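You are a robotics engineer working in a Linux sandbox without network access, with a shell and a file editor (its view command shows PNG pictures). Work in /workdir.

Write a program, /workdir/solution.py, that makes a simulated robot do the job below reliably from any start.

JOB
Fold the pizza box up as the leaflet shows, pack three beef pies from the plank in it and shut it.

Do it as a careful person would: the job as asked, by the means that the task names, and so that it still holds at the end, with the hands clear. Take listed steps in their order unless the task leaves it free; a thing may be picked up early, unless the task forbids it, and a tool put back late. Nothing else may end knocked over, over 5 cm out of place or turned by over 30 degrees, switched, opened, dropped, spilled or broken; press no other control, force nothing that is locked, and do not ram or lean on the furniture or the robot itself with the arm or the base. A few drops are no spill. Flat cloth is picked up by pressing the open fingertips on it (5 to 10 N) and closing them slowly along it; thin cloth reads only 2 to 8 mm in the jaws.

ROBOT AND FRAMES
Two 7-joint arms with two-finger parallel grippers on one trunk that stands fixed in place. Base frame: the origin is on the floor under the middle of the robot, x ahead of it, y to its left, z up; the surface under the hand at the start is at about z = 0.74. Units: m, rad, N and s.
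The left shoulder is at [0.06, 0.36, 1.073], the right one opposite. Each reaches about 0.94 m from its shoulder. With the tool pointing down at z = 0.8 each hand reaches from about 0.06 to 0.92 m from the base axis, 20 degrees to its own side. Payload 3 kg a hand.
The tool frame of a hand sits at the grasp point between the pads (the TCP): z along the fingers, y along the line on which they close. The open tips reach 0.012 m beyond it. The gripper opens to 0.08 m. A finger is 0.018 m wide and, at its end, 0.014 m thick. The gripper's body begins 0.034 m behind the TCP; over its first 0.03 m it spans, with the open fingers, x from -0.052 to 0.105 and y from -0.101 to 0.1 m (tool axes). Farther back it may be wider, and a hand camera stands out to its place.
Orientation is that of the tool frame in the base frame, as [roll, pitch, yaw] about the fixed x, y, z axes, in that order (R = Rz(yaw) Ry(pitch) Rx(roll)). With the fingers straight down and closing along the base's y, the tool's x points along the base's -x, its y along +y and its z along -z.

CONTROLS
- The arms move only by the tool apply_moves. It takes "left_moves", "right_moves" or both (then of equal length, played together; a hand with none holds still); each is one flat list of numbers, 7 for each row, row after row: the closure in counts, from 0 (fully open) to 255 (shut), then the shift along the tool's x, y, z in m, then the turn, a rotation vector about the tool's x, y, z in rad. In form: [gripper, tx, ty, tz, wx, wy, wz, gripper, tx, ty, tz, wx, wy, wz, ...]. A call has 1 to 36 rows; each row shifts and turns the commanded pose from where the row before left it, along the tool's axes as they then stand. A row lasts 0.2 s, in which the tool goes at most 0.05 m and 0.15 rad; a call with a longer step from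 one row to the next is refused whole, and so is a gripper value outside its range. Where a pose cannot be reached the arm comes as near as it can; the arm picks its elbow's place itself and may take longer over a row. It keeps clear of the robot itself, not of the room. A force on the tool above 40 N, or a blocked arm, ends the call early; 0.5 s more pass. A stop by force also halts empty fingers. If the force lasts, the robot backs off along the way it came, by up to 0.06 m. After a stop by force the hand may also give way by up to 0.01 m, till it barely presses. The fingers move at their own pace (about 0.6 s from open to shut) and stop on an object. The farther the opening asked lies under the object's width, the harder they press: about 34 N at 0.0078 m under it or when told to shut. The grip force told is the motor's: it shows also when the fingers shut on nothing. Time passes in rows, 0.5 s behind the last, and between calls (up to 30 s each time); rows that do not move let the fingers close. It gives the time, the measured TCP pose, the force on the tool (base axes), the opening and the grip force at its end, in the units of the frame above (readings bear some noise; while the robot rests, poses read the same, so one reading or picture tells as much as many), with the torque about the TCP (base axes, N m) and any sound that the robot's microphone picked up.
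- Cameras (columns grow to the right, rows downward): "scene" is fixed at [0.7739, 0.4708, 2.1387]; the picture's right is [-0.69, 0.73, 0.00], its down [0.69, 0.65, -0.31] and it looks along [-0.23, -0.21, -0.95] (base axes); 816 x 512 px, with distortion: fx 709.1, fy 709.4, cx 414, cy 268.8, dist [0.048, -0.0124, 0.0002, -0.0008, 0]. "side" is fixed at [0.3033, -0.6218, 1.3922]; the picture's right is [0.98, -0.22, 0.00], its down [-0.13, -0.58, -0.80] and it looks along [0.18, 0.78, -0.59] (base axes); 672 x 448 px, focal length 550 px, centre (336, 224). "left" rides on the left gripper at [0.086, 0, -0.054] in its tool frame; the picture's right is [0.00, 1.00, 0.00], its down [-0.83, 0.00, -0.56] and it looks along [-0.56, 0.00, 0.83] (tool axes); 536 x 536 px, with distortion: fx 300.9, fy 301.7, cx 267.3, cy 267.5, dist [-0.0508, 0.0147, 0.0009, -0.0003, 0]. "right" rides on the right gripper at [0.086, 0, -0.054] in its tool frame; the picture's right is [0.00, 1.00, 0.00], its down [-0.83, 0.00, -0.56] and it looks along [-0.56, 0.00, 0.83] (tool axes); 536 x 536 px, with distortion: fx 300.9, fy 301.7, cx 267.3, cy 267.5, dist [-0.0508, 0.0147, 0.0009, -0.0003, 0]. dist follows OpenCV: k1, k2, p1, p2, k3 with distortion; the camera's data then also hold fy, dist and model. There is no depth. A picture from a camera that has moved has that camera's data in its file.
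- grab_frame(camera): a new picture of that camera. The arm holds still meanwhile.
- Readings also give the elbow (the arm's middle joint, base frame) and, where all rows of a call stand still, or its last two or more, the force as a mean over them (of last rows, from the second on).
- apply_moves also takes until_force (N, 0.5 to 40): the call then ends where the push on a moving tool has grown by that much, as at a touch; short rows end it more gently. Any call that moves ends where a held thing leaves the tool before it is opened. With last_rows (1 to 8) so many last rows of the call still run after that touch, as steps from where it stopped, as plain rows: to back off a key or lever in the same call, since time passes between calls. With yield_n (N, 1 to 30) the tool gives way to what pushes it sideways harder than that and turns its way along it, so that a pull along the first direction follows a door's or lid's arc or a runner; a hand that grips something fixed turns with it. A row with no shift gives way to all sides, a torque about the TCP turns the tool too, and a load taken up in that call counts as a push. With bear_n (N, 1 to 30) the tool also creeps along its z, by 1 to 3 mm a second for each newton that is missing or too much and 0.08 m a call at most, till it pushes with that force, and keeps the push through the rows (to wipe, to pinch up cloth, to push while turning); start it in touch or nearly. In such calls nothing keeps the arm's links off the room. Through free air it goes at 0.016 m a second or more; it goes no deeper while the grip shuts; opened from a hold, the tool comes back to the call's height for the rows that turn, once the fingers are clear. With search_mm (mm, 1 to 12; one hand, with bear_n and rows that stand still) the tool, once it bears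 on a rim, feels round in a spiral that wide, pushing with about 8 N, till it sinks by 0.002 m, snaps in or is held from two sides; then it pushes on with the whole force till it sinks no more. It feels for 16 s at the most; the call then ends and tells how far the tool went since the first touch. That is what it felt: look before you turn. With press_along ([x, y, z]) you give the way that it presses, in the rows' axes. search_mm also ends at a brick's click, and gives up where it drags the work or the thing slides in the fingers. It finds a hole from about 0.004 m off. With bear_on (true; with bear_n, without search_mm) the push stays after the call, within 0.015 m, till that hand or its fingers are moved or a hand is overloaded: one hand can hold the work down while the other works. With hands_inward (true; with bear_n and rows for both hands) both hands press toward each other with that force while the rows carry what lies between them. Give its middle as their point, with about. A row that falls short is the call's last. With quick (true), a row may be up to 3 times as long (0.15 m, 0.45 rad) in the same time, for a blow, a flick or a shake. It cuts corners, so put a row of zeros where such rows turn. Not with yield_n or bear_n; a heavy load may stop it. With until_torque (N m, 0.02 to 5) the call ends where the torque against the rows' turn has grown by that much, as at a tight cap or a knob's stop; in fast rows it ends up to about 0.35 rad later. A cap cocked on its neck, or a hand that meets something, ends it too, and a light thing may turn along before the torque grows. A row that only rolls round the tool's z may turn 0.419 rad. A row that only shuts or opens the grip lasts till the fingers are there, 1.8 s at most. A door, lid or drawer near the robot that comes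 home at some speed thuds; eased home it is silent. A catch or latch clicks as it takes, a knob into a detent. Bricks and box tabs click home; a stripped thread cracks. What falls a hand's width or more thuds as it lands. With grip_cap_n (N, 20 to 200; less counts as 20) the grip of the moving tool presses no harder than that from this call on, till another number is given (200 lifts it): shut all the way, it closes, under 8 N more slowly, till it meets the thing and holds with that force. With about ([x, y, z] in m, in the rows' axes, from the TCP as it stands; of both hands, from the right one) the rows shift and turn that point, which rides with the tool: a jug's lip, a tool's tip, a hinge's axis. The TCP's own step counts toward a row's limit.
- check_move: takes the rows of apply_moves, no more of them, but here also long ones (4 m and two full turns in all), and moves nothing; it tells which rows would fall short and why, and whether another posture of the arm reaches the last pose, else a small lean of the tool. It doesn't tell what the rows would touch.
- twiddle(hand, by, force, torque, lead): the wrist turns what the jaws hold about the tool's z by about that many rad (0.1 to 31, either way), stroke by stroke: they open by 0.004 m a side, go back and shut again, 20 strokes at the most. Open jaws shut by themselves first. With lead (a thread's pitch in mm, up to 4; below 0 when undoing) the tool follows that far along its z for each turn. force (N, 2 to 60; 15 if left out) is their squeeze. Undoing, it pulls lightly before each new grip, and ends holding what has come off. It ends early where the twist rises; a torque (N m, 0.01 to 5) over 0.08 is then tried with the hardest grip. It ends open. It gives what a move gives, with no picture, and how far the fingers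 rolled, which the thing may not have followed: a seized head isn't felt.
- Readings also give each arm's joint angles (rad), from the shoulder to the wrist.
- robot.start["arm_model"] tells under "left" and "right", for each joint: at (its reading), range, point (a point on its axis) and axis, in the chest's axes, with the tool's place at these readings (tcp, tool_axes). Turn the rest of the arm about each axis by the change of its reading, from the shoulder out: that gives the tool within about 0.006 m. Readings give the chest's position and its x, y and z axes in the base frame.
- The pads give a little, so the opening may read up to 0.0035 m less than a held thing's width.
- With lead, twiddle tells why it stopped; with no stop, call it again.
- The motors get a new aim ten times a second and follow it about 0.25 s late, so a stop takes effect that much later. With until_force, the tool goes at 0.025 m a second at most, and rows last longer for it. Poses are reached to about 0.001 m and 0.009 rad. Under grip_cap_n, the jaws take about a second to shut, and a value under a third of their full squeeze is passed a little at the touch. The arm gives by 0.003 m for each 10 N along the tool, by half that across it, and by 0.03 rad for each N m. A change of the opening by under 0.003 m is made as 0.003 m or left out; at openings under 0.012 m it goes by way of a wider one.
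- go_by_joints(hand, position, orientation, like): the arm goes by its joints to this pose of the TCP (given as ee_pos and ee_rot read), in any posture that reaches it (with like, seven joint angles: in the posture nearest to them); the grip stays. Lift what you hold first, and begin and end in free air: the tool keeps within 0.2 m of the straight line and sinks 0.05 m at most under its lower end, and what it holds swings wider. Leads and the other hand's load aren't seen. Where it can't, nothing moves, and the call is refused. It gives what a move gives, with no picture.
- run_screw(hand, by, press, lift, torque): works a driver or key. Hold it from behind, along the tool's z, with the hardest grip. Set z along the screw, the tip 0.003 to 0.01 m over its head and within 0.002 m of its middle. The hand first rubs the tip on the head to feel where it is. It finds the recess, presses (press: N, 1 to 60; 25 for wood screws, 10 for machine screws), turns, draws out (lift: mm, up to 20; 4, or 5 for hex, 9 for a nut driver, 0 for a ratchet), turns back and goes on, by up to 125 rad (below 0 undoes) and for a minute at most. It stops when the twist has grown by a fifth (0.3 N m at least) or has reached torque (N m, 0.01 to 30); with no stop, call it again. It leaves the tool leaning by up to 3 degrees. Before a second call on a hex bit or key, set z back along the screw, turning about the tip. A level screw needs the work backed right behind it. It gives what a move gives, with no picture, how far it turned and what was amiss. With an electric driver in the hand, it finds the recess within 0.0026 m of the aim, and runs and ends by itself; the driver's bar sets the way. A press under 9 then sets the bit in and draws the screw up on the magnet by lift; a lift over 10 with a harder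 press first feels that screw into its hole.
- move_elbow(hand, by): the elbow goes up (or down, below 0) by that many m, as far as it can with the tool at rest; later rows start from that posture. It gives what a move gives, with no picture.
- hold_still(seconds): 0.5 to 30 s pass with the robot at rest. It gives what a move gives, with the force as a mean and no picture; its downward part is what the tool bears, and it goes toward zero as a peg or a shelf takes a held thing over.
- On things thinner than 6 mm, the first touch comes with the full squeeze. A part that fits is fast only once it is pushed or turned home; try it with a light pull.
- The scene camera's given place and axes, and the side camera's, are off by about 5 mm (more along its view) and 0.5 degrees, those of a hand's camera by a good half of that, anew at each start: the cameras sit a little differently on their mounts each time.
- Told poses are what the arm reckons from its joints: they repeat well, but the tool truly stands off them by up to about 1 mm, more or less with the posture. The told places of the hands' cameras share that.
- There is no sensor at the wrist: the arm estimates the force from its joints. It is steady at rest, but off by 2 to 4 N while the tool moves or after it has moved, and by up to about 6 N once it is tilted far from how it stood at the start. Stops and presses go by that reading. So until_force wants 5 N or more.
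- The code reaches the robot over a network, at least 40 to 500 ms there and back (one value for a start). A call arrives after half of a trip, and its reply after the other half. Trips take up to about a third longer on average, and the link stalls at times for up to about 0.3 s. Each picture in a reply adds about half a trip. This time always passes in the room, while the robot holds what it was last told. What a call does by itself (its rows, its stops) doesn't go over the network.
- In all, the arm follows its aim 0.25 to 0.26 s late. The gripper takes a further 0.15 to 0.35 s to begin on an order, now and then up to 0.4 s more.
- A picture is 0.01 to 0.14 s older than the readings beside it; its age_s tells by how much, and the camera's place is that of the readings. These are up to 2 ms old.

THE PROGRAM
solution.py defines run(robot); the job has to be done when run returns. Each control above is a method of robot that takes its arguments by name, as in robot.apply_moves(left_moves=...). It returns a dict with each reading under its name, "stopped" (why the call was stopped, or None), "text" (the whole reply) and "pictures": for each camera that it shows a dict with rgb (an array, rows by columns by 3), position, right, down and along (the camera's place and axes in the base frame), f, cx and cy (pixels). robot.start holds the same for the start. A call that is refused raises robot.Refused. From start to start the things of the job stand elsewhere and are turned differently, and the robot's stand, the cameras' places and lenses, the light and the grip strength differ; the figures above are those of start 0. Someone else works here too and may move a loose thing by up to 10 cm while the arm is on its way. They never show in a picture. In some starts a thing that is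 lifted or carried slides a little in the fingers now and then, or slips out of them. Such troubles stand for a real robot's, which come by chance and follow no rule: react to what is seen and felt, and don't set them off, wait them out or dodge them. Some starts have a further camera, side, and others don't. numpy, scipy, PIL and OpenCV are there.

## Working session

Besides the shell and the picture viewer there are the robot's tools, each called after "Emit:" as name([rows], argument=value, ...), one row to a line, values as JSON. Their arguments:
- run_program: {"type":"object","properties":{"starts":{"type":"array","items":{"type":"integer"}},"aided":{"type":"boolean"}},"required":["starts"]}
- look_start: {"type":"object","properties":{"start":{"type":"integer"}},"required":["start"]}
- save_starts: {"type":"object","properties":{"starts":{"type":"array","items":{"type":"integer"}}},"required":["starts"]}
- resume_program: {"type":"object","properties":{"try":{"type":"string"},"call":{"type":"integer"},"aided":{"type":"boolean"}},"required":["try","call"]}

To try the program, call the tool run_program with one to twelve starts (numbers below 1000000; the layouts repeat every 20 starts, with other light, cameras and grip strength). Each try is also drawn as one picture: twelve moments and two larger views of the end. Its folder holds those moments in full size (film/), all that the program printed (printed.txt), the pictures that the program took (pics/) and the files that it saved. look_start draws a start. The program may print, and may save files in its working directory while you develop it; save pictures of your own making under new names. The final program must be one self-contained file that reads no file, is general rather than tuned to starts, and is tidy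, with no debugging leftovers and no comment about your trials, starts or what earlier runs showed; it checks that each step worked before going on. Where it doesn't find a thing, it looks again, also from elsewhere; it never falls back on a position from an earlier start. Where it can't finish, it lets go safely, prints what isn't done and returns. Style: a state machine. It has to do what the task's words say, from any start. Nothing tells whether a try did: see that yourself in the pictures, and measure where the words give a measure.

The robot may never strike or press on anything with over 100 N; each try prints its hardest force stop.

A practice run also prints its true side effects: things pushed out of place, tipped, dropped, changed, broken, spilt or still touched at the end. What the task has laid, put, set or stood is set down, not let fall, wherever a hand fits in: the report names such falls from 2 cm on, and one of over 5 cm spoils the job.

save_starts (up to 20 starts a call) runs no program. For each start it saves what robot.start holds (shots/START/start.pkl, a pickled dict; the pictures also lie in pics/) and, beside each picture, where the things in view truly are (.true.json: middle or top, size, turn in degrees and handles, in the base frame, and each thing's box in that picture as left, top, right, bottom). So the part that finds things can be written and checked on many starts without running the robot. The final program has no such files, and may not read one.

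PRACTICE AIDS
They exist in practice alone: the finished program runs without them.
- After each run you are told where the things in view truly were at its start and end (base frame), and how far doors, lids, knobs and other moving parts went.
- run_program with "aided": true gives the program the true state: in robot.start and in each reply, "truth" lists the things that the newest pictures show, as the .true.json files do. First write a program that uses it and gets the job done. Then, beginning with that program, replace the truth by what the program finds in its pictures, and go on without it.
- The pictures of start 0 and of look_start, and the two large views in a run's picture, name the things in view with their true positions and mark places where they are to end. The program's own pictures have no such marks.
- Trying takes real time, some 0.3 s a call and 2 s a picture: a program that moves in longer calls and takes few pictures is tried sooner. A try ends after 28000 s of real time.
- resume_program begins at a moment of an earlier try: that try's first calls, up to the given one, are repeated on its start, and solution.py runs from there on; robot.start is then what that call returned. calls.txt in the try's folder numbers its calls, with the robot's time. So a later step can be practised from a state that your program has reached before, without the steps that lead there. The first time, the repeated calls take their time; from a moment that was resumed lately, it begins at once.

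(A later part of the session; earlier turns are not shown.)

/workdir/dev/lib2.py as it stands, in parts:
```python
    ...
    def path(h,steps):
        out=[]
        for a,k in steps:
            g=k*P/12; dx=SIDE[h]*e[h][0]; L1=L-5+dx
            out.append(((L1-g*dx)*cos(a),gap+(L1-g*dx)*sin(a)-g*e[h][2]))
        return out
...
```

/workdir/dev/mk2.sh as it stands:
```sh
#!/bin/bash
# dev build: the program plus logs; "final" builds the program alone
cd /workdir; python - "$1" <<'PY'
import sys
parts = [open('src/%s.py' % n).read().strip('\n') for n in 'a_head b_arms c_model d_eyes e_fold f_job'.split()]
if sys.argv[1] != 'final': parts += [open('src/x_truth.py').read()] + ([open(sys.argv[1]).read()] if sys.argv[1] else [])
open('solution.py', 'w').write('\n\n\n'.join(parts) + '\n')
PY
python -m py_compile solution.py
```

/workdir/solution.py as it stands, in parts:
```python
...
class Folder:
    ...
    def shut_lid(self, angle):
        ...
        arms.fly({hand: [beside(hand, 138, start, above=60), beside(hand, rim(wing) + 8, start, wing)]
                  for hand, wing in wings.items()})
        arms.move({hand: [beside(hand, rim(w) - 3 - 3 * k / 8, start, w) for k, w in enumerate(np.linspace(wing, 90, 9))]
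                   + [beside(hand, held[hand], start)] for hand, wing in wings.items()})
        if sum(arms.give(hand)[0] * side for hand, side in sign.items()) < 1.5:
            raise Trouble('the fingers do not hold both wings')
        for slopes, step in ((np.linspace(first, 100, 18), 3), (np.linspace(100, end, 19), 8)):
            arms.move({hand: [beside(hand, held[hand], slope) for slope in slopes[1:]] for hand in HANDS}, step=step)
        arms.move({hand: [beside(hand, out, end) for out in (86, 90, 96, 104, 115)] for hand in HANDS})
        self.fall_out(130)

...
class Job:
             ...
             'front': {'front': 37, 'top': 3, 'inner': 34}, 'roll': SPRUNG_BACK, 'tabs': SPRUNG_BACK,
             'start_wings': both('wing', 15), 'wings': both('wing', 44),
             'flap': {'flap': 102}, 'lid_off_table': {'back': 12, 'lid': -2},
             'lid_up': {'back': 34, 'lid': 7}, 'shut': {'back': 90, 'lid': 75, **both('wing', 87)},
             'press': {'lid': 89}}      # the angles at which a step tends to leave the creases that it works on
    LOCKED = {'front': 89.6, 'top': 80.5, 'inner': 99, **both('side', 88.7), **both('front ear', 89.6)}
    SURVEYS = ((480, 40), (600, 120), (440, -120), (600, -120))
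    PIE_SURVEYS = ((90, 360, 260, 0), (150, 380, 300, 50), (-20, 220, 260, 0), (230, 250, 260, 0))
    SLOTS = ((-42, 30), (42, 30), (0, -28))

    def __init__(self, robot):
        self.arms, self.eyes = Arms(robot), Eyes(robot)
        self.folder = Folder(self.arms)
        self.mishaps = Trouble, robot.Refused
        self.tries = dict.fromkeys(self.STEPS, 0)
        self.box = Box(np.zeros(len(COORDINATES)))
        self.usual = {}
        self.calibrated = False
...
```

Emit:
resume_program(try="134_start211", call=311, aided=true)

```text
start 211: the program ran to its end; ended at 866 s after 94 calls; force stops 0; side effects: none; picture: runs/136_start211/film.png
truly, at the start (base frame, m): pizza box middle [0.67, 0.062, 0.741], turned 142.0 degrees; beef pie middle [0.676, 0.449, 0.766], turned -50.0 degrees; pizza box inside top [0.669, 0.061, 0.743], turned 142.0 degrees; beef pie middle [0.578, 0.461, 0.766], turned -10.0 degrees; beef pie middle [0.774, 0.46, 0.766], turned -90.0 degrees; pizza box back wall middle [0.597, -0.033, 0.741], turned to -0.0 degrees (shut 90.0, open 0.0); plank middle [0.676, 0.455, 0.746], turned 90.0 degrees; pizza box left back ear middle [0.688, -0.103, 0.741], turned to 0.0 degrees (shut 90.0, open 0.0); pizza box lid middle [0.526, -0.124, 0.741], turned to 0.0 degrees (shut 90.0, open 0.0); pizza box right back ear middle [0.506, 0.038, 0.741], turned to 0.0 degrees (shut 90.0, open 0.0); pizza box left lid wing middle [0.608, -0.192, 0.741], turned to 0.0 degrees (shut 90.0, open 0.0); pizza box left side middle [0.762, -0.008, 0.741], turned to 0.0 degrees (shut 90.0, open 0.0); pizza box right lid wing middle [0.44, -0.062, 0.741], turned to 0.0 degrees (shut 90.0, open 0.0); pizza box right side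 middle [0.579, 0.133, 0.741], turned to 0.0 degrees (shut 90.0, open 0.0); pizza box right front ear middle [0.654, 0.23, 0.741], turned to -0.0 degrees (shut 90.0, open 0.0); pizza box lid flap middle [0.458, -0.212, 0.741], turned to 0.0 degrees (shut 90.0, open 0.0)
truly, at the end (base frame, m): pizza box middle [0.555, 0.025, 0.741], turned -179.0 degrees; beef pie middle [0.514, 0.059, 0.757], turned -139.0 degrees; pizza box inside top [0.555, 0.023, 0.743], turned -179.0 degrees; beef pie middle [0.595, 0.062, 0.757], turned -106.0 degrees; beef pie middle [0.558, 0.0, 0.757], turned -99.0 degrees; pizza box wall top middle [0.553, 0.119, 0.79], turned to 80.7 degrees (shut 90.0, open 0.0); pizza box lid middle [0.555, 0.021, 0.789], turned to 89.8 degrees (shut 90.0, open 0.0); pizza box lid flap middle [0.553, 0.108, 0.77], turned to 99.8 degrees (shut 90.0, open 0.0); pizza box inner wall middle [0.553, 0.115, 0.767], turned to 98.3 degrees (shut 90.0, open 0.0); pizza box front wall middle [0.553, 0.122, 0.766], turned to 89.5 degrees (shut 90.0, open 0.0); pizza box left front ear middle [0.615, 0.12, 0.766], turned to 89.6 degrees (shut 90.0, open 0.0); pizza box right front ear middle [0.49, 0.117, 0.766], turned to 89.6 degrees (shut 90.0, open 0.0); pizza box left lid wing middle [0.642, 0.025, 0.77], turned to 87.6 degrees (shut 90.0, open 0.0); pizza box right lid wing middle [0.467, 0.022, 0.77], turned to 87.6 degrees (shut 90.0, open 0.0); pizza box left side middle [0.646, 0.027, 0.766], turned to 89.1 degrees (shut 90.0, open 0.0); pizza box right side middle [0.463, 0.023, 0.766], turned to 89.1 degrees (shut 90.0, open 0.0)
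truly, parts that move: pizza box back wall turns from 90 (shut) to 0 (open) degrees: -0 at the start, -2.3 to 90.5 on the way, 90.4 at the end; pizza box left back ear turns from 90 (shut) to 0 (open) degrees: 0 at the start, -5.6 to 156 on the way, 89.9 at the end; pizza box lid turns from 90 (shut) to 0 (open) degrees: 0 at the start, -1.9 to 89.8 on the way, 89.8 at the end; pizza box right back ear turns from 90 (shut) to 0 (open) degrees: 0 at the start, -2.6 to 158.4 on the way, 91.1 at the end; pizza box left lid wing turns from 90 (shut) to 0 (open) degrees: 0 at the start, 0 to 99.4 on the way, 87.6 at the end; pizza box left side turns from 90 (shut) to 0 (open) degrees: 0 at the start, 0 to 138.2 on the way, 89.1 at the end; pizza box right lid wing turns from 90 (shut) to 0 (open) degrees: 0 at the start, 0 to 97.1 on the way, 87.6 at the end; pizza box right side turns from 90 (shut) to 0 (open) degrees: 0 at the start, 0 to 136.2 on the way, 89.1 at the end
The box is folded, packed and shut.
```

```bash
cd /workdir; grep "pies\|carry\|pack" runs/136_start211/trace.txt | cut -c1-150 | head -24; cat runs/136_start211/log.txt | cut -c1-150
```

```text
708 hover_over_pie/pack l[98 141 130] e[0.3 -0.1 0.1] F[-2 -1 1] w76.0 g0 r[-0 -289 279] e[-0.3 0.7 -0.6] F[0 -3 1] w79.9 g0 elb 1 -5 y276 q3 0.0 0.2 
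   pies [651. 125. 754.] [535.  23. 766.] [578. 461. 766.] [774. 460. 766.] true [516.  10. 757.] [650. 126. 754.] [578. 461. 766.]
710 hover_over_pie/pack l[99 140 50] e[-0 -0.1 -0.1] F[-1 0 1] w76.0 g0 elb 1 -5 y264 q3 0.0 0.2 
   pies true [516.  10. 757.] [650. 126. 754.] [578. 461. 766.]
714 hover_over_pie/pack l[99 139 130] e[0.4 -0.5 0.1] F[-1 -0 1] w76.0 g0 r[ 1 -290 280] e[0.7 0.1 0.5] F[-0 -3 1] w79.9 g0 elb 3 -5 y278 q3 0.0 0.2 
   pies [651. 124. 754.] [535.  23. 766.] [578. 461. 766.] [774. 460. 766.] true [516.  10. 757.] [650. 126. 754.] [578. 461. 766.]
716 hover_over_pie/pack l[98 140 51] e[0 -0.2 1.4] F[-1 -0 1] w76.0 g0 elb 0 -5 y263 q3 -0.0 0.2 
   pies true [516.  10. 757.] [650. 126. 754.] [578. 461. 766.]
718 pack/attempt l[98 140 18] e[-0.2 0.7 -0.3] F[-1 -0 4] w76.0 g0 elb 1 -5 y259 q3 0.0 0.2 
721 grip/pack l[99 139 18] e[0.4 -0.7 0.1] F[-1 1 3] w50.5 g1 elb 0 -5 y258 q3 0.0 0.2 
721 grip/pack l[99 139 18] e[0.4 -0.7 0.1] F[-1 1 3] w50.5 g1 elb 0 -5 y258 q3 0.0 0.2 
725 carry/pack l[98 140 65] e[0.1 -0.1 0.2] F[-0 -1 0] w50.5 g1 elb -0 -5 y265 q3 0.0 0.2 
728 carry/pack l[98 140 65] e[-0.1 -0.2 0.2] F[-1 0 1] w50.5 g2 elb -33 -5 y235 q3 -0.2 0.2 
730 carry/pack l[42 30 79] e[-0.2 0.2 -0.8] F[-2 0 1] w50.5 g1 elb -28 -5 y200 q3 -0.2 0.2 back=35 nBe=91
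731 carry/pack l[42 30 49] e[0.2 0.1 0.7] F[-2 -0 2] w50.5 g1 elb -32 -5 y190 q3 -0.2 0.2 
732 carry/pack l[42 30 21] e[-0.2 -0.2 0 ] F[-0 -1 3] w50.5 g1 elb -33 -5 y183 q3 -0.2 0.2 
734 grip/pack l[42 30 21] e[-0.2 -0.1 -0.1] F[-0 -1 3] w63.6 g0 elb -33 -5 y183 q3 -0.2 0.2 
736 rise/pack l[42 30 120] e[-0.3 0.1 -0.3] F[-2 -0 0] w63.6 g0 elb -29 -5 y208 q3 -0.2 0.2 
   pies [597.  13. 766.] [515.  10. 766.] [578. 461. 766.] [774. 460. 766.] true [516.   9. 757.] [597.  13. 757.] [578. 461. 766.]
750 hover_over_pie/pack l[233 472 130] e[0 0.3 0 ] F[-2 -0 1] w75.5 g0 r[-0 -290 280] e[-0.3 -0.4 -0.2] F[-0 -1 2] w79.9 g0 elb -11 -5 y388 q3 -0.1 0.
   pies [597.  13. 766.] [515.  10. 766.] [578. 461. 766.] true [516.   9. 757.] [597.  13. 757.] [578. 461. 766.]
754 hover_over_pie/pack l[37 479 130] e[-0.1 -0.1 -0.2] F[1 -1 1] w75.5 g0 r[-0 -290 279] e[-0.2 -0.4 -0.9] F[0 -3 2] w79.9 g0 elb -27 -5 y365 q3 -0.3
   pies [578. 460. 766.] [597.  13. 766.] [515.  10. 766.] true [516.   9. 757.] [597.  13. 757.] [578. 461. 766.]
755 hover_over_pie/pack l[37 479 63] e[0 1.1 0.6] F[0 -2 2] w75.5 g0 elb -36 -5 y364 q3 -0.2 0.2 
find          t=700 box 557 -19 2.0 front=90 top=80 inner=99 back=35 lid=6 flap=105 fS=89 fW=42 fFe=90 fBe=91 nS=89 nW=40 nFe=90 nBe=91 !TRUE [ 0.3 -1
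pack          t=745 box 557 -19 1.9 
pack          t=784 box 557 -19 1.9 flap=107 !TRUE [ 0.4  0.3 -0.1] flap=100
shut          t=830 box 555 31 1.0 back=91 lid=73 fW=89 fBe=84 nW=88 nBe=84 !TRUE [ 0.1 -0.9  0.1] flap=100
shut          t=843 box 555 31 1.0  !TRUE [ 0.3 -0.3  0.1] flap=100
press         t=866 box 555 25 1.2 lid=90 !TRUE [0.4 0.3 0.1] flap=100
```

```bash
cd /workdir; tail -12 runs/133_start52/log.txt | cut -c1-260; grep "shut_lid\|back_out" runs/133_start52/trace.txt | cut -c1-230; echo; for r in runs/133_start5[78] runs/133_start6[369] runs/135*; do echo $r; grep "shut_lid/" $r/trace.txt | sed -n 3,5p | cut -c1-230; done
```

```text
pack          t=540 box 436 -17 3.4 flap=100
pack          t=575 box 436 -17 3.4 
pack          t=614 box 436 -17 3.4 
STOP 646 shut_lid/shut l[-98 71 132] e[0 0 0] F[3 1 3] w0.0 g33 r[104 73 149] e[0 0 0] F[-1 -1 2] w0.0 g0 elb 2 -36 y300 q3 0.3 0.2 nW=76 lid=42 top=77 nBe=95 inner=102
    stopped in row 25 (right hand): the force on the tool passed its limit at 45 N (the readings are from after th
  TROUBLE stopped in row 25 (right hand): the force on the tool passed its limit at 45 N (
shut          t=658 box 439 24 -4.8 back=36 lid=12 flap=97 fW=64 nW=48 !TRUE [0.4 0.2 0.2] lid=16
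shut          t=669 box 439 25 -4.7 back=33 lid=16
drag          t=691 box 436 -50 0.4 
shut          t=735 box 430 -11 -5.1 back=91 lid=72 flap=99 fW=88 fBe=84 nW=88 nBe=84
shut          t=744 box 430 -11 -5.0 nW=90
press         t=767 box 430 -19 -4.9 back=89 lid=88
620 line_up/shut_lid l[-151 -224 215] e[-1.5 0.2 0 ] F[2 0 1] w80.1 g0 r[150 -264 215] e[-0.2 -0.3 -0.3] F[-2 -0 -1] w79.9 g0 elb 51 1 y183 q3 0.5 -0.0 
622 shut_lid/shut l[-142 -254 144] e[-0.1 0.1 0.4] F[1 -2 2] w0.0 g34 r[140 -254 146] e[-0.2 -1.4 0.3] F[-4 0 -2] w0.0 g33 elb 37 -3 y140 q3 0.4 0.0 
625 shut_lid/shut l[-102 -245 155] e[-4.1 -1.3 0 ] F[-8 -1 1] w0.0 g34 r[99 -243 155] e[2.7 1.2 0.5] F[6 1 -1] w0.0 g33 elb 36 -4 y149 q3 0.3 0.0 fW=103 nW=81
633 shut_lid/shut l[-100 -162 199] e[-2.6 -1.2 0.1] F[-4 0 3] w0.0 g33 r[99 -161 199] e[2.4 0.2 0.7] F[5 1 -1] w0.0 g33 elb 28 -8 y213 q3 0.4 0.1 fW=105 nW=84 lid=15 back=54
640 shut_lid/shut l[-99 -70 200] e[-0.7 -0.4 1 ] F[-7 1 6] w0.0 g33 r[98 -69 198] e[2.1 0.4 -0.6] F[3 -1 -0] w0.0 g34 elb 9 -18 y265 q3 0.4 0.2 fW=108 lid=31 back=68
STOP 646 shut_lid/shut l[-98 71 132] e[0 0 0] F[3 1 3] w0.0 g33 r[104 73 149] e[0 0 0] F[-1 -1 2] w0.0 g0 elb 2 -36 y300 q3 0.3 0.2 nW=76 lid=42 top=77 nBe=95 inner=102
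648 back_out/let_go l[-100 64 142] e[-1.7 1.4 -1.9] F[-4 0 -2] w0.0 g33 r[99 57 151] e[3.2 -1.2 2.7] F[4 -1 6] w0.0 g0 elb -2 -35 y302 q3 0.3 0.2 nW=79 nBe=90
695 line_up/shut_lid l[-150 -209 226] e[-0 -1.6 -0.3] F[0 1 1] w80.1 g0 r[150 -247 226] e[-0.2 0.3 -0.2] F[-2 1 -0] w80.1 g0 elb 13 5 y167 q3 0.1 -0.2 
697 shut_lid/shut l[-136 -234 160] e[0.5 1.1 0.1] F[-1 0 2] w0.0 g33 r[128 -231 164] e[0.2 -0.6 0.2] F[-2 -2 -3] w0.0 g32 elb -1 12 y131 q3 0.1 -0.2 
700 shut_lid/shut l[-101 -228 166] e[-2.8 -0.6 0.1] F[-9 -0 2] w0.0 g33 r[94 -228 167] e[3 -0.6 1.1] F[7 -2 -2] w0.0 g32 elb -2 7 y134 q3 0.1 -0.2 nW=99 fW=104
708 shut_lid/shut l[-101 -142 202] e[-2.7 -0.1 0.2] F[-7 -2 2] w0.0 g34 r[94 -142 203] e[2.3 0 1.2] F[5 -1 -1] w0.0 g32 elb -2 2 y199 q3 0.1 -0.1 lid=23 back=54
714 shut_lid/shut l[-100 -69 200] e[-2.1 0.1 1 ] F[-6 0 3] w0.0 g33 r[93 -69 199] e[1.9 0.8 0.5] F[4 -3 -1] w0.0 g32 elb -2 -2 y244 q3 0.0 -0.0 fW=106 lid=32 back=68
722 shut_lid/shut l[-100 95 72] e[-1.8 0.9 0.6] F[-6 -0 6] w0.0 g33 r[93 94 71] e[1.8 0.5 -0.2] F[3 -1 -3] w0.0 g32 elb 1 -18 y249 q3 -0.2 0.1 nW=97 fW=101 lid=74
724 shut_lid/shut l[-130 94 72] e[0.2 0.8 0 ] F[2 1 1] w0.0 g33 r[130 94 70] e[-0 -0.2 -1.4] F[-3 1 -1] w0.0 g32 elb 3 -16 y251 q3 -0.2 0.1 nW=87 fW=87 lid=72
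727 fall_out/shut_lid l[-77 150 160] e[-1 0.3 -0.3] F[0 0 1] w0.0 g34 r[76 -35 159] e[0.2 1.6 -0.8] F[-2 0 -2] w0.0 g32 elb -1 7 y331 q3 0.0 -0.1 back=90

runs/133_start57
687 shut_lid/shut l[-100 -160 200] e[-1.9 -0.5 0.5] F[-4 5 1] w0.0 g23 r[97 -159 200] e[1.3 0.4 1 ] F[4 -2 2] w0.0 g22 elb 23 -5 y199 q3 0.3 0.1 nW=98 fW=98 lid=11 back=57
694 shut_lid/shut l[-99 -71 200] e[-1.1 -1.2 1.4] F[-4 1 1] w0.0 g23 r[98 -69 200] e[1.9 0.3 1.3] F[5 -1 3] w0.0 g23 elb 11 -13 y252 q3 0.3 0.1 nW=101 fW=95 lid=26 back=71
702 shut_lid/shut l[-99 93 72] e[-1.6 -0.2 0.2] F[-3 2 1] w0.0 g23 r[98 93 72] e[1.9 -0.3 0.2] F[5 1 5] w0.0 g22 elb 19 -32 y262 q3 0.1 0.2 fW=97 nW=97 lid=73
runs/133_start58
725 shut_lid/shut l[-99 -159 199] e[-1.3 -0.8 -0 ] F[-6 -0 0] w0.0 g32 r[98 -158 200] e[1.1 -0.6 0.1] F[6 -1 2] w0.0 g30 elb 21 -14 y217 q3 0.3 0.2 nW=97 lid=12 back=56
733 shut_lid/shut l[-99 -69 199] e[-0.9 0.1 0.3] F[-6 -0 5] w0.0 g33 r[98 -69 199] e[1.4 0.3 0.2] F[7 -0 0] w0.0 g30 elb 7 -24 y268 q3 0.3 0.2 nW=99 lid=30 back=68
741 shut_lid/shut l[-99 95 71] e[-0.9 1 -0.5] F[-5 -1 1] w0.0 g32 r[99 93 71] e[2.1 -0.5 -0.6] F[6 -1 1] w0.0 g30 elb 23 -49 y276 q3 0.1 0.3 fW=97 lid=73
runs/133_start63
729 shut_lid/shut l[-100 -160 200] e[-2.1 -0.7 0.7] F[-6 -2 1] w0.0 g22 r[99 -159 200] e[1.2 0 0.8] F[7 -2 0] w0.0 g21 elb 16 -8 y207 q3 0.3 0.1 fW=102 nW=95 lid=9 back=59
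737 shut_lid/shut l[-99 -70 200] e[-1.3 -0.8 1.4] F[-6 -0 3] w0.0 g22 r[98 -70 200] e[0.8 -0.3 1.4] F[5 -1 2] w0.0 g21 elb 6 -16 y261 q3 0.3 0.1 fW=104 lid=26 back=72
744 shut_lid/shut l[-100 94 72] e[-2.2 0.4 0.7] F[-5 -2 2] w0.0 g22 r[98 94 72] e[0.4 -0 0.5] F[4 1 1] w0.0 g21 elb 17 -35 y270 q3 0.1 0.2 fW=100 lid=74
runs/133_start66
723 shut_lid/shut l[-100 -159 198] e[-2.2 -0.6 -0.9] F[-6 -0 -0] w0.0 g24 r[98 -159 200] e[2.2 -0.7 0.4] F[7 -2 1] w0.0 g17 elb 27 -8 y218 q3 0.4 0.1 nW=94 lid=12 back=56
731 shut_lid/shut l[-99 -70 198] e[-1.1 -0.5 -1.1] F[-7 -1 -0] w0.0 g23 r[97 -69 199] e[1.6 0.2 -0.3] F[7 0 3] w0.0 g17 elb 9 -17 y267 q3 0.4 0.2 nW=98 lid=36 back=62
738 shut_lid/shut l[-98 94 69] e[-0.6 0.3 -2.1] F[-6 -1 1] w0.0 g24 r[98 93 70] e[2.7 -0.8 -1.3] F[5 -2 1] w0.0 g18 elb 26 -40 y276 q3 0.1 0.2 fW=98 lid=76
runs/133_start69
711 shut_lid/shut l[-100 -159 199] e[-2.6 -0.8 -0.3] F[-5 -1 0] w0.0 g18 r[100 -159 200] e[2.3 -0.4 0.9] F[6 -0 1] w0.0 g21 elb -12 -14 y202 q3 -0.1 0.2 fW=104 lid=12 back=56
718 shut_lid/shut l[-100 -70 199] e[-1.6 -0.5 0.6] F[-5 -2 3] w0.0 g18 r[99 -70 200] e[1.9 -0.3 0.8] F[7 -1 1] w0.0 g21 elb -6 -24 y261 q3 -0.1 0.2 fW=105 nW=88 lid=30 back=67
726 shut_lid/shut l[-100 94 71] e[-1.7 0.6 0 ] F[-5 -2 5] w0.0 g18 r[99 94 72] e[1.3 0.1 0.8] F[6 -1 1] w0.0 g21 elb -7 -49 y255 q3 -0.4 0.3 fW=103 lid=74
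runs/135_start201
626 shut_lid/shut l[-99 -160 200] e[-1.5 -0.1 0.7] F[-5 -1 0] w0.0 g26 r[99 -160 201] e[1.9 -0.2 1.9] F[2 -2 0] w0.0 g23 elb 18 -13 y208 q3 0.3 0.1 nW=90 lid=8 back=59
633 shut_lid/shut l[-100 -71 200] e[-1.8 -1.1 1.2] F[-6 -0 3] w0.0 g26 r[100 -70 202] e[3.1 -0.7 3.4] F[2 -0 3] w0.0 g23 elb 7 -24 y259 q3 0.3 0.2 nW=88 lid=21 back=75
641 shut_lid/shut l[-100 93 72] e[-2 -0.2 0.2] F[-4 -0 2] w0.0 g26 r[101 94 76] e[4.2 -0.1 4.1] F[1 -1 -0] w0.0 g23 elb 15 -42 y268 q3 -0.0 0.2 fW=98 lid=74
runs/135_start204
650 shut_lid/shut l[-100 -160 199] e[-2.3 -0.7 0.2] F[-5 -2 2] w0.0 g21 r[98 -160 200] e[0.9 -0.3 0.4] F[5 -3 1] w0.0 g21 elb -10 -14 y200 q3 -0.0 0.2 nW=92 lid=10 back=57
657 shut_lid/shut l[-99 -71 199] e[-1.3 -1.3 0.5] F[-5 -1 2] w0.0 g21 r[99 -70 200] e[1.6 -0.6 0.7] F[3 -0 2] w0.0 g21 elb -6 -24 y258 q3 -0.1 0.2 nW=94 lid=30 back=68
665 shut_lid/shut l[-99 94 70] e[-1 0.3 -1.1] F[-4 -1 2] w0.0 g21 r[99 93 70] e[2.1 -0.6 -1 ] F[4 -1 2] w0.0 g21 elb -6 -49 y254 q3 -0.3 0.3 lid=75
runs/135_start208
733 shut_lid/shut l[-100 -164 199] e[-2.2 0.8 0.9] F[-2 0 2] w0.0 g18 r[98 -164 199] e[1.6 0.2 1.2] F[8 -2 2] w0.0 g14 elb 23 -5 y196 q3 0.3 0.1 fW=100 nW=93 lid=3 back=61
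741 shut_lid/shut l[-100 -69 201] e[-1.7 1 2 ] F[-3 2 4] w0.0 g18 r[98 -68 201] e[1.5 1.1 2.5] F[8 -1 2] w0.0 g14 elb 9 -13 y253 q3 0.3 0.1 lid=19 back=76
749 shut_lid/shut l[-100 96 72] e[-1.8 2.1 0.9] F[-2 0 3] w0.0 g18 r[98 95 72] e[1.3 1.2 0.8] F[8 -0 2] w0.0 g14 elb 19 -31 y264 q3 0.1 0.1 nW=97 fW=97 lid=73
runs/135_start211
708 shut_lid/shut l[-100 -159 200] e[-2.1 -1.2 0.5] F[-7 -2 2] w0.0 g18 r[98 -159 201] e[1.7 -1.3 1.4] F[6 -3 1] w0.0 g18 elb 14 -42 y196 q3 0.2 0.3 nW=95 lid=12 back=56
715 shut_lid/shut l[-100 -70 200] e[-2.2 -0.9 0.7] F[-6 -2 4] w0.0 g18 r[98 -70 201] e[2 -0.4 2.1] F[3 -2 4] w0.0 g18 elb 9 -48 y243 q3 0.2 0.4 lid=27 back=71
723 shut_lid/shut l[-101 94 72] e[-3.3 0.5 0.3] F[-4 -1 4] w0.0 g18 r[98 93 74] e[2.4 -1.1 2.1] F[3 -3 2] w0.0 g18 elb 4 -39 y258 q3 -0.1 0.3 nW=93 fW=97 lid=74
```

```bash
cd /workdir; python - <<'E'
import sys; sys.path.insert(0,'dev'); from ed import *
sub(F, "    SLOTS = ((-42, 30), (42, 30), (0, -28))\n", "    SLOTS = ((0, -28), (-42, 30), (42, 30), (-48, -34), (48, -34))     # the last two serve if a pie lies astray\n")
sub(E, "for out in (86, 90, 96, 104, 115)]", "for out in (86, 90, 96, 104)]")
E
dev/mk2.sh final; cp solution.py dev/final_v2.py
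```

```text
(no output)
```

Emit:
run_program(starts=[212,213,214,215,216,217,218,219,230,231])

```text
start 212: the program ran to its end; ended at 781 s after 377 calls; force stops 0; side effects: none; picture: runs/137_start212/film.png
truly, at the start (base frame, m): pizza box middle [0.437, 0.041, 0.741], turned 169.0 degrees; beef pie middle [0.448, 0.416, 0.766], turned -71.0 degrees; pizza box inside top [0.437, 0.039, 0.743], turned 169.0 degrees; beef pie middle [0.361, 0.462, 0.766], turned -31.0 degrees; beef pie middle [0.544, 0.393, 0.766], turned -111.0 degrees; box leaflet middle [0.767, 0.022, 0.873], turned -92.0 degrees; pizza box left side middle [0.551, 0.019, 0.741], turned to 0.0 degrees (shut 90.0, open 0.0); plank middle [0.45, 0.422, 0.746], turned 69.0 degrees; pizza box left back ear middle [0.528, -0.099, 0.741], turned to 0.0 degrees (shut 90.0, open 0.0); pizza box left front ear middle [0.573, 0.14, 0.741], turned to -0.0 degrees (shut 90.0, open 0.0); pizza box back wall middle [0.415, -0.078, 0.741], turned to -0.0 degrees (shut 90.0, open 0.0); pizza box front wall middle [0.46, 0.16, 0.741], turned to -0.0 degrees (shut 90.0, open 0.0); pizza box wall top middle [0.465, 0.187, 0.741], turned to -0.0 degrees (shut 90.0, open 0.0); pizza box left lid wing middle [0.496, -0.214, 0.741], turned to 0.0 degrees (shut 90.0, open 0.0); pizza box inner wall middle [0.47, 0.213, 0.741], turned to 0.0 degrees (shut 90.0, open 0.0); pizza box lid middle [0.393, -0.191, 0.741], turned to 0.0 degrees (shut 90.0, open 0.0)
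truly, at the end (base frame, m): pizza box middle [0.44, 0.023, 0.741], turned -176.0 degrees; beef pie middle [0.442, -0.003, 0.757], turned -161.0 degrees; pizza box inside top [0.44, 0.022, 0.743], turned -176.0 degrees; beef pie middle [0.396, 0.056, 0.757], turned -143.0 degrees; pizza box wall top middle [0.434, 0.117, 0.79], turned to 80.2 degrees (shut 90.0, open 0.0); pizza box lid middle [0.44, 0.019, 0.79], turned to 89.6 degrees (shut 90.0, open 0.0); pizza box lid flap middle [0.434, 0.106, 0.77], turned to 100.2 degrees (shut 90.0, open 0.0); pizza box inner wall middle [0.434, 0.113, 0.767], turned to 98.8 degrees (shut 90.0, open 0.0); pizza box front wall middle [0.433, 0.12, 0.766], turned to 89.5 degrees (shut 90.0, open 0.0); pizza box right front ear middle [0.371, 0.112, 0.766], turned to 89.6 degrees (shut 90.0, open 0.0); pizza box left front ear middle [0.496, 0.121, 0.766], turned to 89.6 degrees (shut 90.0, open 0.0); pizza box right lid wing middle [0.352, 0.016, 0.771], turned to 87.6 degrees (shut 90.0, open 0.0); pizza box left lid wing middle [0.527, 0.028, 0.771], turned to 87.6 degrees (shut 90.0, open 0.0); pizza box right side middle [0.348, 0.017, 0.766], turned to 89.1 degrees (shut 90.0, open 0.0); pizza box back wall middle [0.446, -0.073, 0.766], turned to 90.4 degrees (shut 90.0, open 0.0); pizza box left side middle [0.531, 0.029, 0.766], turned to 89.1 degrees (shut 90.0, open 0.0)
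truly, parts that move: pizza box left side turns from 90 (shut) to 0 (open) degrees: 0 at the start, 0 to 138 on the way, 89.1 at the end; pizza box left back ear turns from 90 (shut) to 0 (open) degrees: 0 at the start, -5.3 to 157.3 on the way, 90.5 at the end; pizza box left front ear turns from 90 (shut) to 0 (open) degrees: -0 at the start, -5.1 to 157 on the way, 89.6 at the end; pizza box back wall turns from 90 (shut) to 0 (open) degrees: -0 at the start, -2.4 to 90.5 on the way, 90.4 at the end; pizza box front wall turns from 90 (shut) to 0 (open) degrees: -0 at the start, -0.1 to 90.6 on the way, 89.5 at the end; pizza box wall top turns from 90 (shut) to 0 (open) degrees: -0 at the start, -0.2 to 97 on the way, 80.2 at the end; pizza box left lid wing turns from 90 (shut) to 0 (open) degrees: 0 at the start, 0 to 99.5 on the way, 87.6 at the end; pizza box inner wall turns from 90 (shut) to 0 (open) degrees: 0 at the start, 0 to 109.1 on the way, 98.8 at the end
The box is folded, packed and shut.

start 213: the program ran to its end; ended at 324 s after 164 calls; force stops 5, the hardest at 56 N; side effects: none; picture: runs/137_start213/film.png
truly, at the start (base frame, m): pizza box middle [0.462, -0.012, 0.741], turned -177.0 degrees; beef pie middle [0.536, 0.319, 0.766], turned -100.0 degrees; pizza box inside top [0.462, -0.014, 0.743], turned -177.0 degrees; beef pie middle [0.343, 0.354, 0.766], turned -20.0 degrees; beef pie middle [0.438, 0.325, 0.766], turned -60.0 degrees; pizza box back wall middle [0.468, -0.133, 0.741], turned to -0.0 degrees (shut 90.0, open 0.0); pizza box left side middle [0.578, -0.006, 0.741], turned to 0.0 degrees (shut 90.0, open 0.0); pizza box left back ear middle [0.584, -0.126, 0.741], turned to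 0.0 degrees (shut 90.0, open 0.0); pizza box right side middle [0.347, -0.018, 0.741], turned to 0.0 degrees (shut 90.0, open 0.0); pizza box right back ear middle [0.353, -0.138, 0.741], turned to 0.0 degrees (shut 90.0, open 0.0); pizza box lid middle [0.474, -0.248, 0.741], turned to 0.0 degrees (shut 90.0, open 0.0); pizza box front wall middle [0.456, 0.108, 0.741], turned to -0.0 degrees (shut 90.0, open 0.0); pizza box left lid wing middle [0.58, -0.246, 0.741], turned to 0.0 degrees (shut 90.0, open 0.0); pizza box left front ear middle [0.571, 0.116, 0.741], turned to -0.0 degrees (shut 90.0, open 0.0); pizza box wall top middle [0.455, 0.136, 0.741], turned to -0.0 degrees (shut 90.0, open 0.0); box leaflet middle [0.769, -0.042, 0.873], turned -85.0 degrees
truly, at the end (base frame, m): pizza box middle [0.537, -0.037, 0.741], turned 171.0 degrees; beef pie middle [0.536, 0.319, 0.766], turned -100.0 degrees; pizza box inside top [0.537, -0.038, 0.743], turned 171.0 degrees; beef pie middle [0.343, 0.354, 0.766], turned -20.0 degrees; beef pie middle [0.438, 0.325, 0.766], turned -60.0 degrees; pizza box lid middle [0.501, -0.27, 0.741], turned to -0.0 degrees (shut 90.0, open 0.0); pizza box front wall middle [0.555, 0.083, 0.742], turned to 0.7 degrees (shut 90.0, open 0.0); pizza box right front ear middle [0.458, 0.099, 0.764], turned to -0.9 degrees (shut 90.0, open 0.0); pizza box right side middle [0.44, -0.022, 0.765], turned to 73.8 degrees (shut 90.0, open 0.0); pizza box wall top middle [0.559, 0.11, 0.742], turned to -0.3 degrees (shut 90.0, open 0.0); pizza box left front ear middle [0.66, 0.067, 0.762], turned to -15.0 degrees (shut 90.0, open 0.0); pizza box left side middle [0.634, -0.052, 0.765], turned to 73.3 degrees (shut 90.0, open 0.0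); pizza box back wall middle [0.519, -0.156, 0.741], turned to 0.0 degrees (shut 90.0, open 0.0); pizza box left back ear middle [0.595, -0.139, 0.772], turned to 92.3 degrees (shut 90.0, open 0.0); pizza box right back ear middle [0.451, -0.117, 0.772], turned to 91.3 degrees (shut 90.0, open 0.0); pizza box inner wall middle [0.564, 0.136, 0.742], turned to 0.3 degrees (shut 90.0, open 0.0)
truly, parts that move: pizza box back wall turns from 90 (shut) to 0 (open) degrees: -0 at the start, -0.7 to 1.2 on the way, 0 at the end; pizza box left side turns from 90 (shut) to 0 (open) degrees: 0 at the start, 0 to 154.9 on the way, 73.3 at the end; pizza box left back ear turns from 90 (shut) to 0 (open) degrees: 0 at the start, -53.4 to 159.9 on the way, 92.3 at the end; pizza box right side turns from 90 (shut) to 0 (open) degrees: 0 at the start, 0 to 137.3 on the way, 73.8 at the end; pizza box right back ear turns from 90 (shut) to 0 (open) degrees: 0 at the start, -4.2 to 157.5 on the way, 91.3 at the end; pizza box lid turns from 90 (shut) to 0 (open) degrees: 0 at the start, -0.1 to 0.1 on the way, -0 at the end; pizza box front wall turns from 90 (shut) to 0 (open) degrees: -0 at the start, -1.6 to 0.8 on the way, 0.7 at the end; pizza box left lid wing turns from 90 (shut) to 0 (open) degrees: 0 at the start, 0 to 0.7 on the way, 0.7 at the end
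While folding the front ears: stopped in row 2 (left hand): the force on the tool passed its limit at 46 N (the readings are from after the stop); the commanded pose is now the measured one
While folding the front ears: stopped in row 2 (left hand): the force on the tool passed its limit at 56 N (the readings are from after the stop); the commanded pose is now the measured one
While folding the front ears: stopped in row 2 (left hand): the force on the tool passed its limit at 50 N (the readings are from after the stop); the commanded pose is now the measured one
While folding the front ears: stopped in row 2 (left hand): the force on the tool passed its limit at 55 N (the readings are from after the stop); the commanded pose is now the measured one
While folding the front ears: stopped in row 2 (left hand): the force on the tool passed its limit at 46 N (the readings are from after the stop); the commanded pose is now the measured one
Not finished: folding the front ears did not succeed, and the steps after it are not done.

start 214: the program ran to its end; ended at 662 s after 331 calls; force stops 0; side effects: none; picture: runs/137_start214/film.png
truly, at the start (base frame, m): pizza box middle [0.496, 0.024, 0.741], turned 152.0 degrees; beef pie middle [0.583, 0.506, 0.766], turned -123.0 degrees; pizza box inside top [0.495, 0.022, 0.743], turned 152.0 degrees; beef pie middle [0.506, 0.325, 0.766], turned 157.0 degrees; beef pie middle [0.533, 0.42, 0.766], turned -163.0 degrees; box leaflet middle [0.798, -0.007, 0.873], turned -94.0 degrees; pizza box left side middle [0.598, -0.03, 0.741], turned to 0.0 degrees (shut 90.0, open 0.0); pizza box left front ear middle [0.656, 0.078, 0.741], turned to -0.0 degrees (shut 90.0, open 0.0); pizza box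 left back ear middle [0.542, -0.136, 0.741], turned to 0.0 degrees (shut 90.0, open 0.0); pizza box front wall middle [0.553, 0.131, 0.741], turned to -0.0 degrees (shut 90.0, open 0.0); plank middle [0.539, 0.418, 0.746], turned -23.0 degrees; pizza box wall top middle [0.566, 0.155, 0.741], turned to -0.0 degrees (shut 90.0, open 0.0); pizza box inner wall middle [0.578, 0.179, 0.741], turned to 0.0 degrees (shut 90.0, open 0.0); pizza box back wall middle [0.44, -0.083, 0.741], turned to -0.0 degrees (shut 90.0, open 0.0); pizza box right side middle [0.394, 0.078, 0.741], turned to 0.0 degrees (shut 90.0, open 0.0); pizza box right front ear middle [0.451, 0.186, 0.741], turned to -0.0 degrees (shut 90.0, open 0.0)
truly, at the end (base frame, m): pizza box middle [0.436, 0.031, 0.741], turned -177.0 degrees; beef pie middle [0.438, 0.004, 0.757], turned 160.0 degrees; pizza box inside top [0.437, 0.029, 0.743], turned -177.0 degrees; beef pie middle [0.391, 0.063, 0.757], turned 121.0 degrees; beef pie middle [0.476, 0.066, 0.757], turned 150.0 degrees; pizza box wall top middle [0.432, 0.124, 0.79], turned to 80.5 degrees (shut 90.0, open 0.0); pizza box lid middle [0.437, 0.026, 0.789], turned to 89.8 degrees (shut 90.0, open 0.0); pizza box lid flap middle [0.433, 0.114, 0.769], turned to 99.2 degrees (shut 90.0, open 0.0); pizza box inner wall middle [0.432, 0.12, 0.767], turned to 98.5 degrees (shut 90.0, open 0.0); pizza box front wall middle [0.432, 0.127, 0.766], turned to 89.5 degrees (shut 90.0, open 0.0); pizza box left front ear middle [0.495, 0.127, 0.766], turned to 89.6 degrees (shut 90.0, open 0.0); pizza box right front ear middle [0.37, 0.121, 0.766], turned to 89.6 degrees (shut 90.0, open 0.0); pizza box left lid wing middle [0.524, 0.033, 0.77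], turned to 87.6 degrees (shut 90.0, open 0.0); pizza box right lid wing middle [0.349, 0.025, 0.77], turned to 87.6 degrees (shut 90.0, open 0.0); pizza box left side middle [0.528, 0.035, 0.766], turned to 89.2 degrees (shut 90.0, open 0.0); pizza box right side middle [0.345, 0.027, 0.766], turned to 89.2 degrees (shut 90.0, open 0.0)
truly, parts that move: pizza box left side turns from 90 (shut) to 0 (open) degrees: 0 at the start, 0 to 137.6 on the way, 89.2 at the end; pizza box left front ear turns from 90 (shut) to 0 (open) degrees: -0 at the start, -4.4 to 155.7 on the way, 89.6 at the end; pizza box left back ear turns from 90 (shut) to 0 (open) degrees: 0 at the start, -4.6 to 157.5 on the way, 90 at the end; pizza box front wall turns from 90 (shut) to 0 (open) degrees: -0 at the start, -0.2 to 90.7 on the way, 89.5 at the end; pizza box wall top turns from 90 (shut) to 0 (open) degrees: -0 at the start, -0.2 to 89.8 on the way, 80.5 at the end; pizza box inner wall turns from 90 (shut) to 0 (open) degrees: 0 at the start, 0 to 108.4 on the way, 98.5 at the end; pizza box back wall turns from 90 (shut) to 0 (open) degrees: -0 at the start, -0.7 to 90.5 on the way, 90.5 at the end; pizza box right side turns from 90 (shut) to 0 (open) degrees: 0 at the start, 0 to 135.8 on the way, 89.2 at the end
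The box is folded, packed and shut.

start 215: the program ran to its end; ended at 709 s after 347 calls; force stops 0; side effects: none; picture: runs/137_start215/film.png
truly, at the start (base frame, m): pizza box middle [0.387, 0.09, 0.741], turned -175.0 degrees; beef pie middle [0.513, 0.53, 0.766], turned -144.0 degrees; pizza box inside top [0.388, 0.088, 0.743], turned -175.0 degrees; beef pie middle [0.378, 0.388, 0.766], turned 136.0 degrees; beef pie middle [0.436, 0.467, 0.766], turned 176.0 degrees; plank middle [0.441, 0.463, 0.746], turned -44.0 degrees; pizza box left side middle [0.503, 0.101, 0.741], turned to 0.0 degrees (shut 90.0, open 0.0); pizza box left back ear middle [0.513, -0.019, 0.741], turned to 0.0 degrees (shut 90.0, open 0.0); pizza box back wall middle [0.398, -0.03, 0.741], turned to -0.0 degrees (shut 90.0, open 0.0); box leaflet middle [0.692, -0.086, 0.873], turned -95.0 degrees; pizza box left front ear middle [0.491, 0.222, 0.741], turned to -0.0 degrees (shut 90.0, open 0.0); pizza box front wall middle [0.376, 0.21, 0.741], turned to -0.0 degrees (shut 90.0, open 0.0); pizza box left lid wing middle [0.515, -0.139, 0.741], turned to 0.0 degrees (shut 90.0, open 0.0); pizza box right side middle [0.272, 0.079, 0.741], turned to 0.0 degrees (shut 90.0, open 0.0); pizza box wall top middle [0.374, 0.238, 0.741], turned to -0.0 degrees (shut 90.0, open 0.0); pizza box inner wall middle [0.371, 0.264, 0.741], turned to 0.0 degrees (shut 90.0, open 0.0)
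truly, at the end (base frame, m): pizza box middle [0.404, 0.017, 0.741], turned -179.0 degrees; pizza box inside top [0.404, 0.015, 0.743], turned -179.0 degrees; pizza box wall top middle [0.403, 0.11, 0.79], turned to 81.0 degrees (shut 90.0, open 0.0); pizza box lid middle [0.404, 0.012, 0.79], turned to 89.5 degrees (shut 90.0, open 0.0); pizza box lid flap middle [0.403, 0.1, 0.771], turned to 99.8 degrees (shut 90.0, open 0.0); pizza box inner wall middle [0.403, 0.106, 0.767], turned to 98.0 degrees (shut 90.0, open 0.0); pizza box front wall middle [0.403, 0.113, 0.766], turned to 89.5 degrees (shut 90.0, open 0.0); pizza box left front ear middle [0.465, 0.111, 0.766], turned to 89.6 degrees (shut 90.0, open 0.0); pizza box right lid wing middle [0.316, 0.014, 0.771], turned to 87.6 degrees (shut 90.0, open 0.0); pizza box left lid wing middle [0.492, 0.016, 0.771], turned to 87.6 degrees (shut 90.0, open 0.0); pizza box back wall middle [0.405, -0.08, 0.766], turned to 90.4 degrees (shut 90.0, open 0.0); pizza box right side middle [0.312, 0.015, 0.766], turned to 89.1 degrees (shut 90.0, open 0.0); pizza box left side middle [0.496, 0.018, 0.766], turned to 89.1 degrees (shut 90.0, open 0.0); pizza box right back ear middle [0.34, -0.077, 0.766], turned to 90.5 degrees (shut 90.0, open 0.0); pizza box left back ear middle [0.47, -0.076, 0.766], turned to 89.9 degrees (shut 90.0, open 0.0); box leaflet middle [0.692, -0.086, 0.873], turned -95.0 degrees
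truly, parts that move: pizza box left side turns from 90 (shut) to 0 (open) degrees: 0 at the start, 0 to 137.3 on the way, 89.1 at the end; pizza box left back ear turns from 90 (shut) to 0 (open) degrees: 0 at the start, -4.2 to 156.8 on the way, 89.9 at the end; pizza box back wall turns from 90 (shut) to 0 (open) degrees: -0 at the start, -2.6 to 90.4 on the way, 90.4 at the end; pizza box left front ear turns from 90 (shut) to 0 (open) degrees: -0 at the start, -4.1 to 156.6 on the way, 89.6 at the end; pizza box front wall turns from 90 (shut) to 0 (open) degrees: -0 at the start, -0.1 to 90.6 on the way, 89.5 at the end; pizza box left lid wing turns from 90 (shut) to 0 (open) degrees: 0 at the start, 0 to 102.3 on the way, 87.6 at the end; pizza box right side turns from 90 (shut) to 0 (open) degrees: 0 at the start, 0 to 137.1 on the way, 89.1 at the end; pizza box wall top turns from 90 (shut) to 0 (open) degrees: -0 at the start, -0.2 to 95.4 on the way, 81 at the end
The box is folded, packed and shut.

start 216: the program ran to its end; ended at 717 s after 338 calls; force stops 1, the hardest at 40 N; side effects: none; picture: runs/137_start216/film.png
truly, at the start (base frame, m): pizza box middle [0.423, 0.032, 0.741], turned -173.0 degrees; beef pie middle [0.445, 0.422, 0.766], turned 47.0 degrees; pizza box inside top [0.423, 0.03, 0.743], turned -173.0 degrees; beef pie middle [0.421, 0.518, 0.766], turned 7.0 degrees; beef pie middle [0.445, 0.323, 0.766], turned 87.0 degrees; pizza box left side middle [0.538, 0.046, 0.741], turned to 0.0 degrees (shut 90.0, open 0.0); pizza box left back ear middle [0.552, -0.073, 0.741], turned to 0.0 degrees (shut 90.0, open 0.0); pizza box left front ear middle [0.522, 0.167, 0.741], turned to -0.0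 degrees (shut 90.0, open 0.0); plank middle [0.439, 0.421, 0.746], turned -173.0 degrees; box leaflet middle [0.819, 0.112, 0.873], turned -70.0 degrees; pizza box back wall middle [0.438, -0.088, 0.741], turned to -0.0 degrees (shut 90.0, open 0.0); pizza box front wall middle [0.408, 0.152, 0.741], turned to -0.0 degrees (shut 90.0, open 0.0); pizza box wall top middle [0.404, 0.179, 0.741], turned to -0.0 degrees (shut 90.0, open 0.0); pizza box left lid wing middle [0.557, -0.193, 0.741], turned to 0.0 degrees (shut 90.0, open 0.0); pizza box inner wall middle [0.401, 0.205, 0.741], turned to 0.0 degrees (shut 90.0, open 0.0); pizza box lid middle [0.452, -0.203, 0.741], turned to 0.0 degrees (shut 90.0, open 0.0)
truly, at the end (base frame, m): pizza box middle [0.436, 0.031, 0.741], turned -177.0 degrees; beef pie middle [0.438, 0.005, 0.757], turned 90.0 degrees; pizza box inside top [0.436, 0.029, 0.743], turned -177.0 degrees; beef pie middle [0.391, 0.062, 0.757], turned -31.0 degrees; beef pie middle [0.476, 0.066, 0.757], turned -80.0 degrees; pizza box wall top middle [0.431, 0.124, 0.79], turned to 79.9 degrees (shut 90.0, open 0.0); pizza box lid middle [0.436, 0.026, 0.789], turned to 89.8 degrees (shut 90.0, open 0.0); pizza box lid flap middle [0.432, 0.114, 0.769], turned to 99.3 degrees (shut 90.0, open 0.0); pizza box inner wall middle [0.432, 0.12, 0.767], turned to 99.1 degrees (shut 90.0, open 0.0); pizza box front wall middle [0.431, 0.127, 0.766], turned to 89.5 degrees (shut 90.0, open 0.0); pizza box right front ear middle [0.369, 0.121, 0.766], turned to 89.6 degrees (shut 90.0, open 0.0); pizza box left front ear middle [0.494, 0.127, 0.766], turned to 89.6 degrees (shut 90.0, open 0.0); pizza box right lid wing middle [0.348, 0.025, 0.77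], turned to 87.6 degrees (shut 90.0, open 0.0); pizza box left lid wing middle [0.523, 0.033, 0.77], turned to 87.6 degrees (shut 90.0, open 0.0); pizza box right side middle [0.344, 0.026, 0.766], turned to 89.2 degrees (shut 90.0, open 0.0); pizza box left side middle [0.527, 0.035, 0.766], turned to 89.2 degrees (shut 90.0, open 0.0)
truly, parts that move: pizza box left side turns from 90 (shut) to 0 (open) degrees: 0 at the start, 0 to 139.7 on the way, 89.2 at the end; pizza box left back ear turns from 90 (shut) to 0 (open) degrees: 0 at the start, -7.8 to 158 on the way, 90.8 at the end; pizza box left front ear turns from 90 (shut) to 0 (open) degrees: -0 at the start, -7.5 to 157.5 on the way, 89.6 at the end; pizza box back wall turns from 90 (shut) to 0 (open) degrees: -0 at the start, -0.7 to 90.5 on the way, 90.5 at the end; pizza box front wall turns from 90 (shut) to 0 (open) degrees: -0 at the start, -0.5 to 90.6 on the way, 89.5 at the end; pizza box wall top turns from 90 (shut) to 0 (open) degrees: -0 at the start, -0.2 to 88.1 on the way, 79.9 at the end; pizza box left lid wing turns from 90 (shut) to 0 (open) degrees: 0 at the start, 0 to 99.7 on the way, 87.6 at the end; pizza box inner wall turns from 90 (shut) to 0 (open) degrees: 0 at the start, 0 to 108.9 on the way, 99.1 at the end
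While lifting the wings: stopped in row 6 (right hand): the force on the tool passed its limit at 40 N (the readings are from after the stop); the commanded pose is now the measured one
The box is folded, packed and shut.

start 217: the program ran to its end; ended at 754 s after 356 calls; force stops 0; side effects: none; picture: runs/137_start217/film.png
truly, at the start (base frame, m): pizza box middle [0.484, 0.005, 0.741], turned -178.0 degrees; beef pie middle [0.546, 0.281, 0.766], turned 159.0 degrees; pizza box inside top [0.484, 0.003, 0.743], turned -178.0 degrees; beef pie middle [0.452, 0.311, 0.766], turned 119.0 degrees; beef pie middle [0.354, 0.317, 0.766], turned 79.0 degrees; box leaflet middle [0.746, -0.045, 0.873], turned -82.0 degrees; plank middle [0.451, 0.305, 0.746], turned -101.0 degrees; pizza box left side middle [0.599, 0.009, 0.741], turned to 0.0 degrees (shut 90.0, open 0.0); pizza box left back ear middle [0.604, -0.111, 0.741], turned to 0.0 degrees (shut 90.0, open 0.0); pizza box back wall middle [0.488, -0.116, 0.741], turned to -0.0 degrees (shut 90.0, open 0.0); pizza box left front ear middle [0.594, 0.132, 0.741], turned to -0.0 degrees (shut 90.0, open 0.0); pizza box inner wall middle [0.477, 0.18, 0.741], turned to 0.0 degrees (shut 90.0, open 0.0); pizza box front wall middle [0.479, 0.125, 0.741], turned to -0.0 degrees (shut 90.0, open 0.0); pizza box left lid wing middle [0.599, -0.23, 0.741], turned to 0.0 degrees (shut 90.0, open 0.0); pizza box wall top middle [0.478, 0.153, 0.741], turned to -0.0 degrees (shut 90.0, open 0.0); pizza box lid middle [0.493, -0.231, 0.741], turned to 0.0 degrees (shut 90.0, open 0.0)
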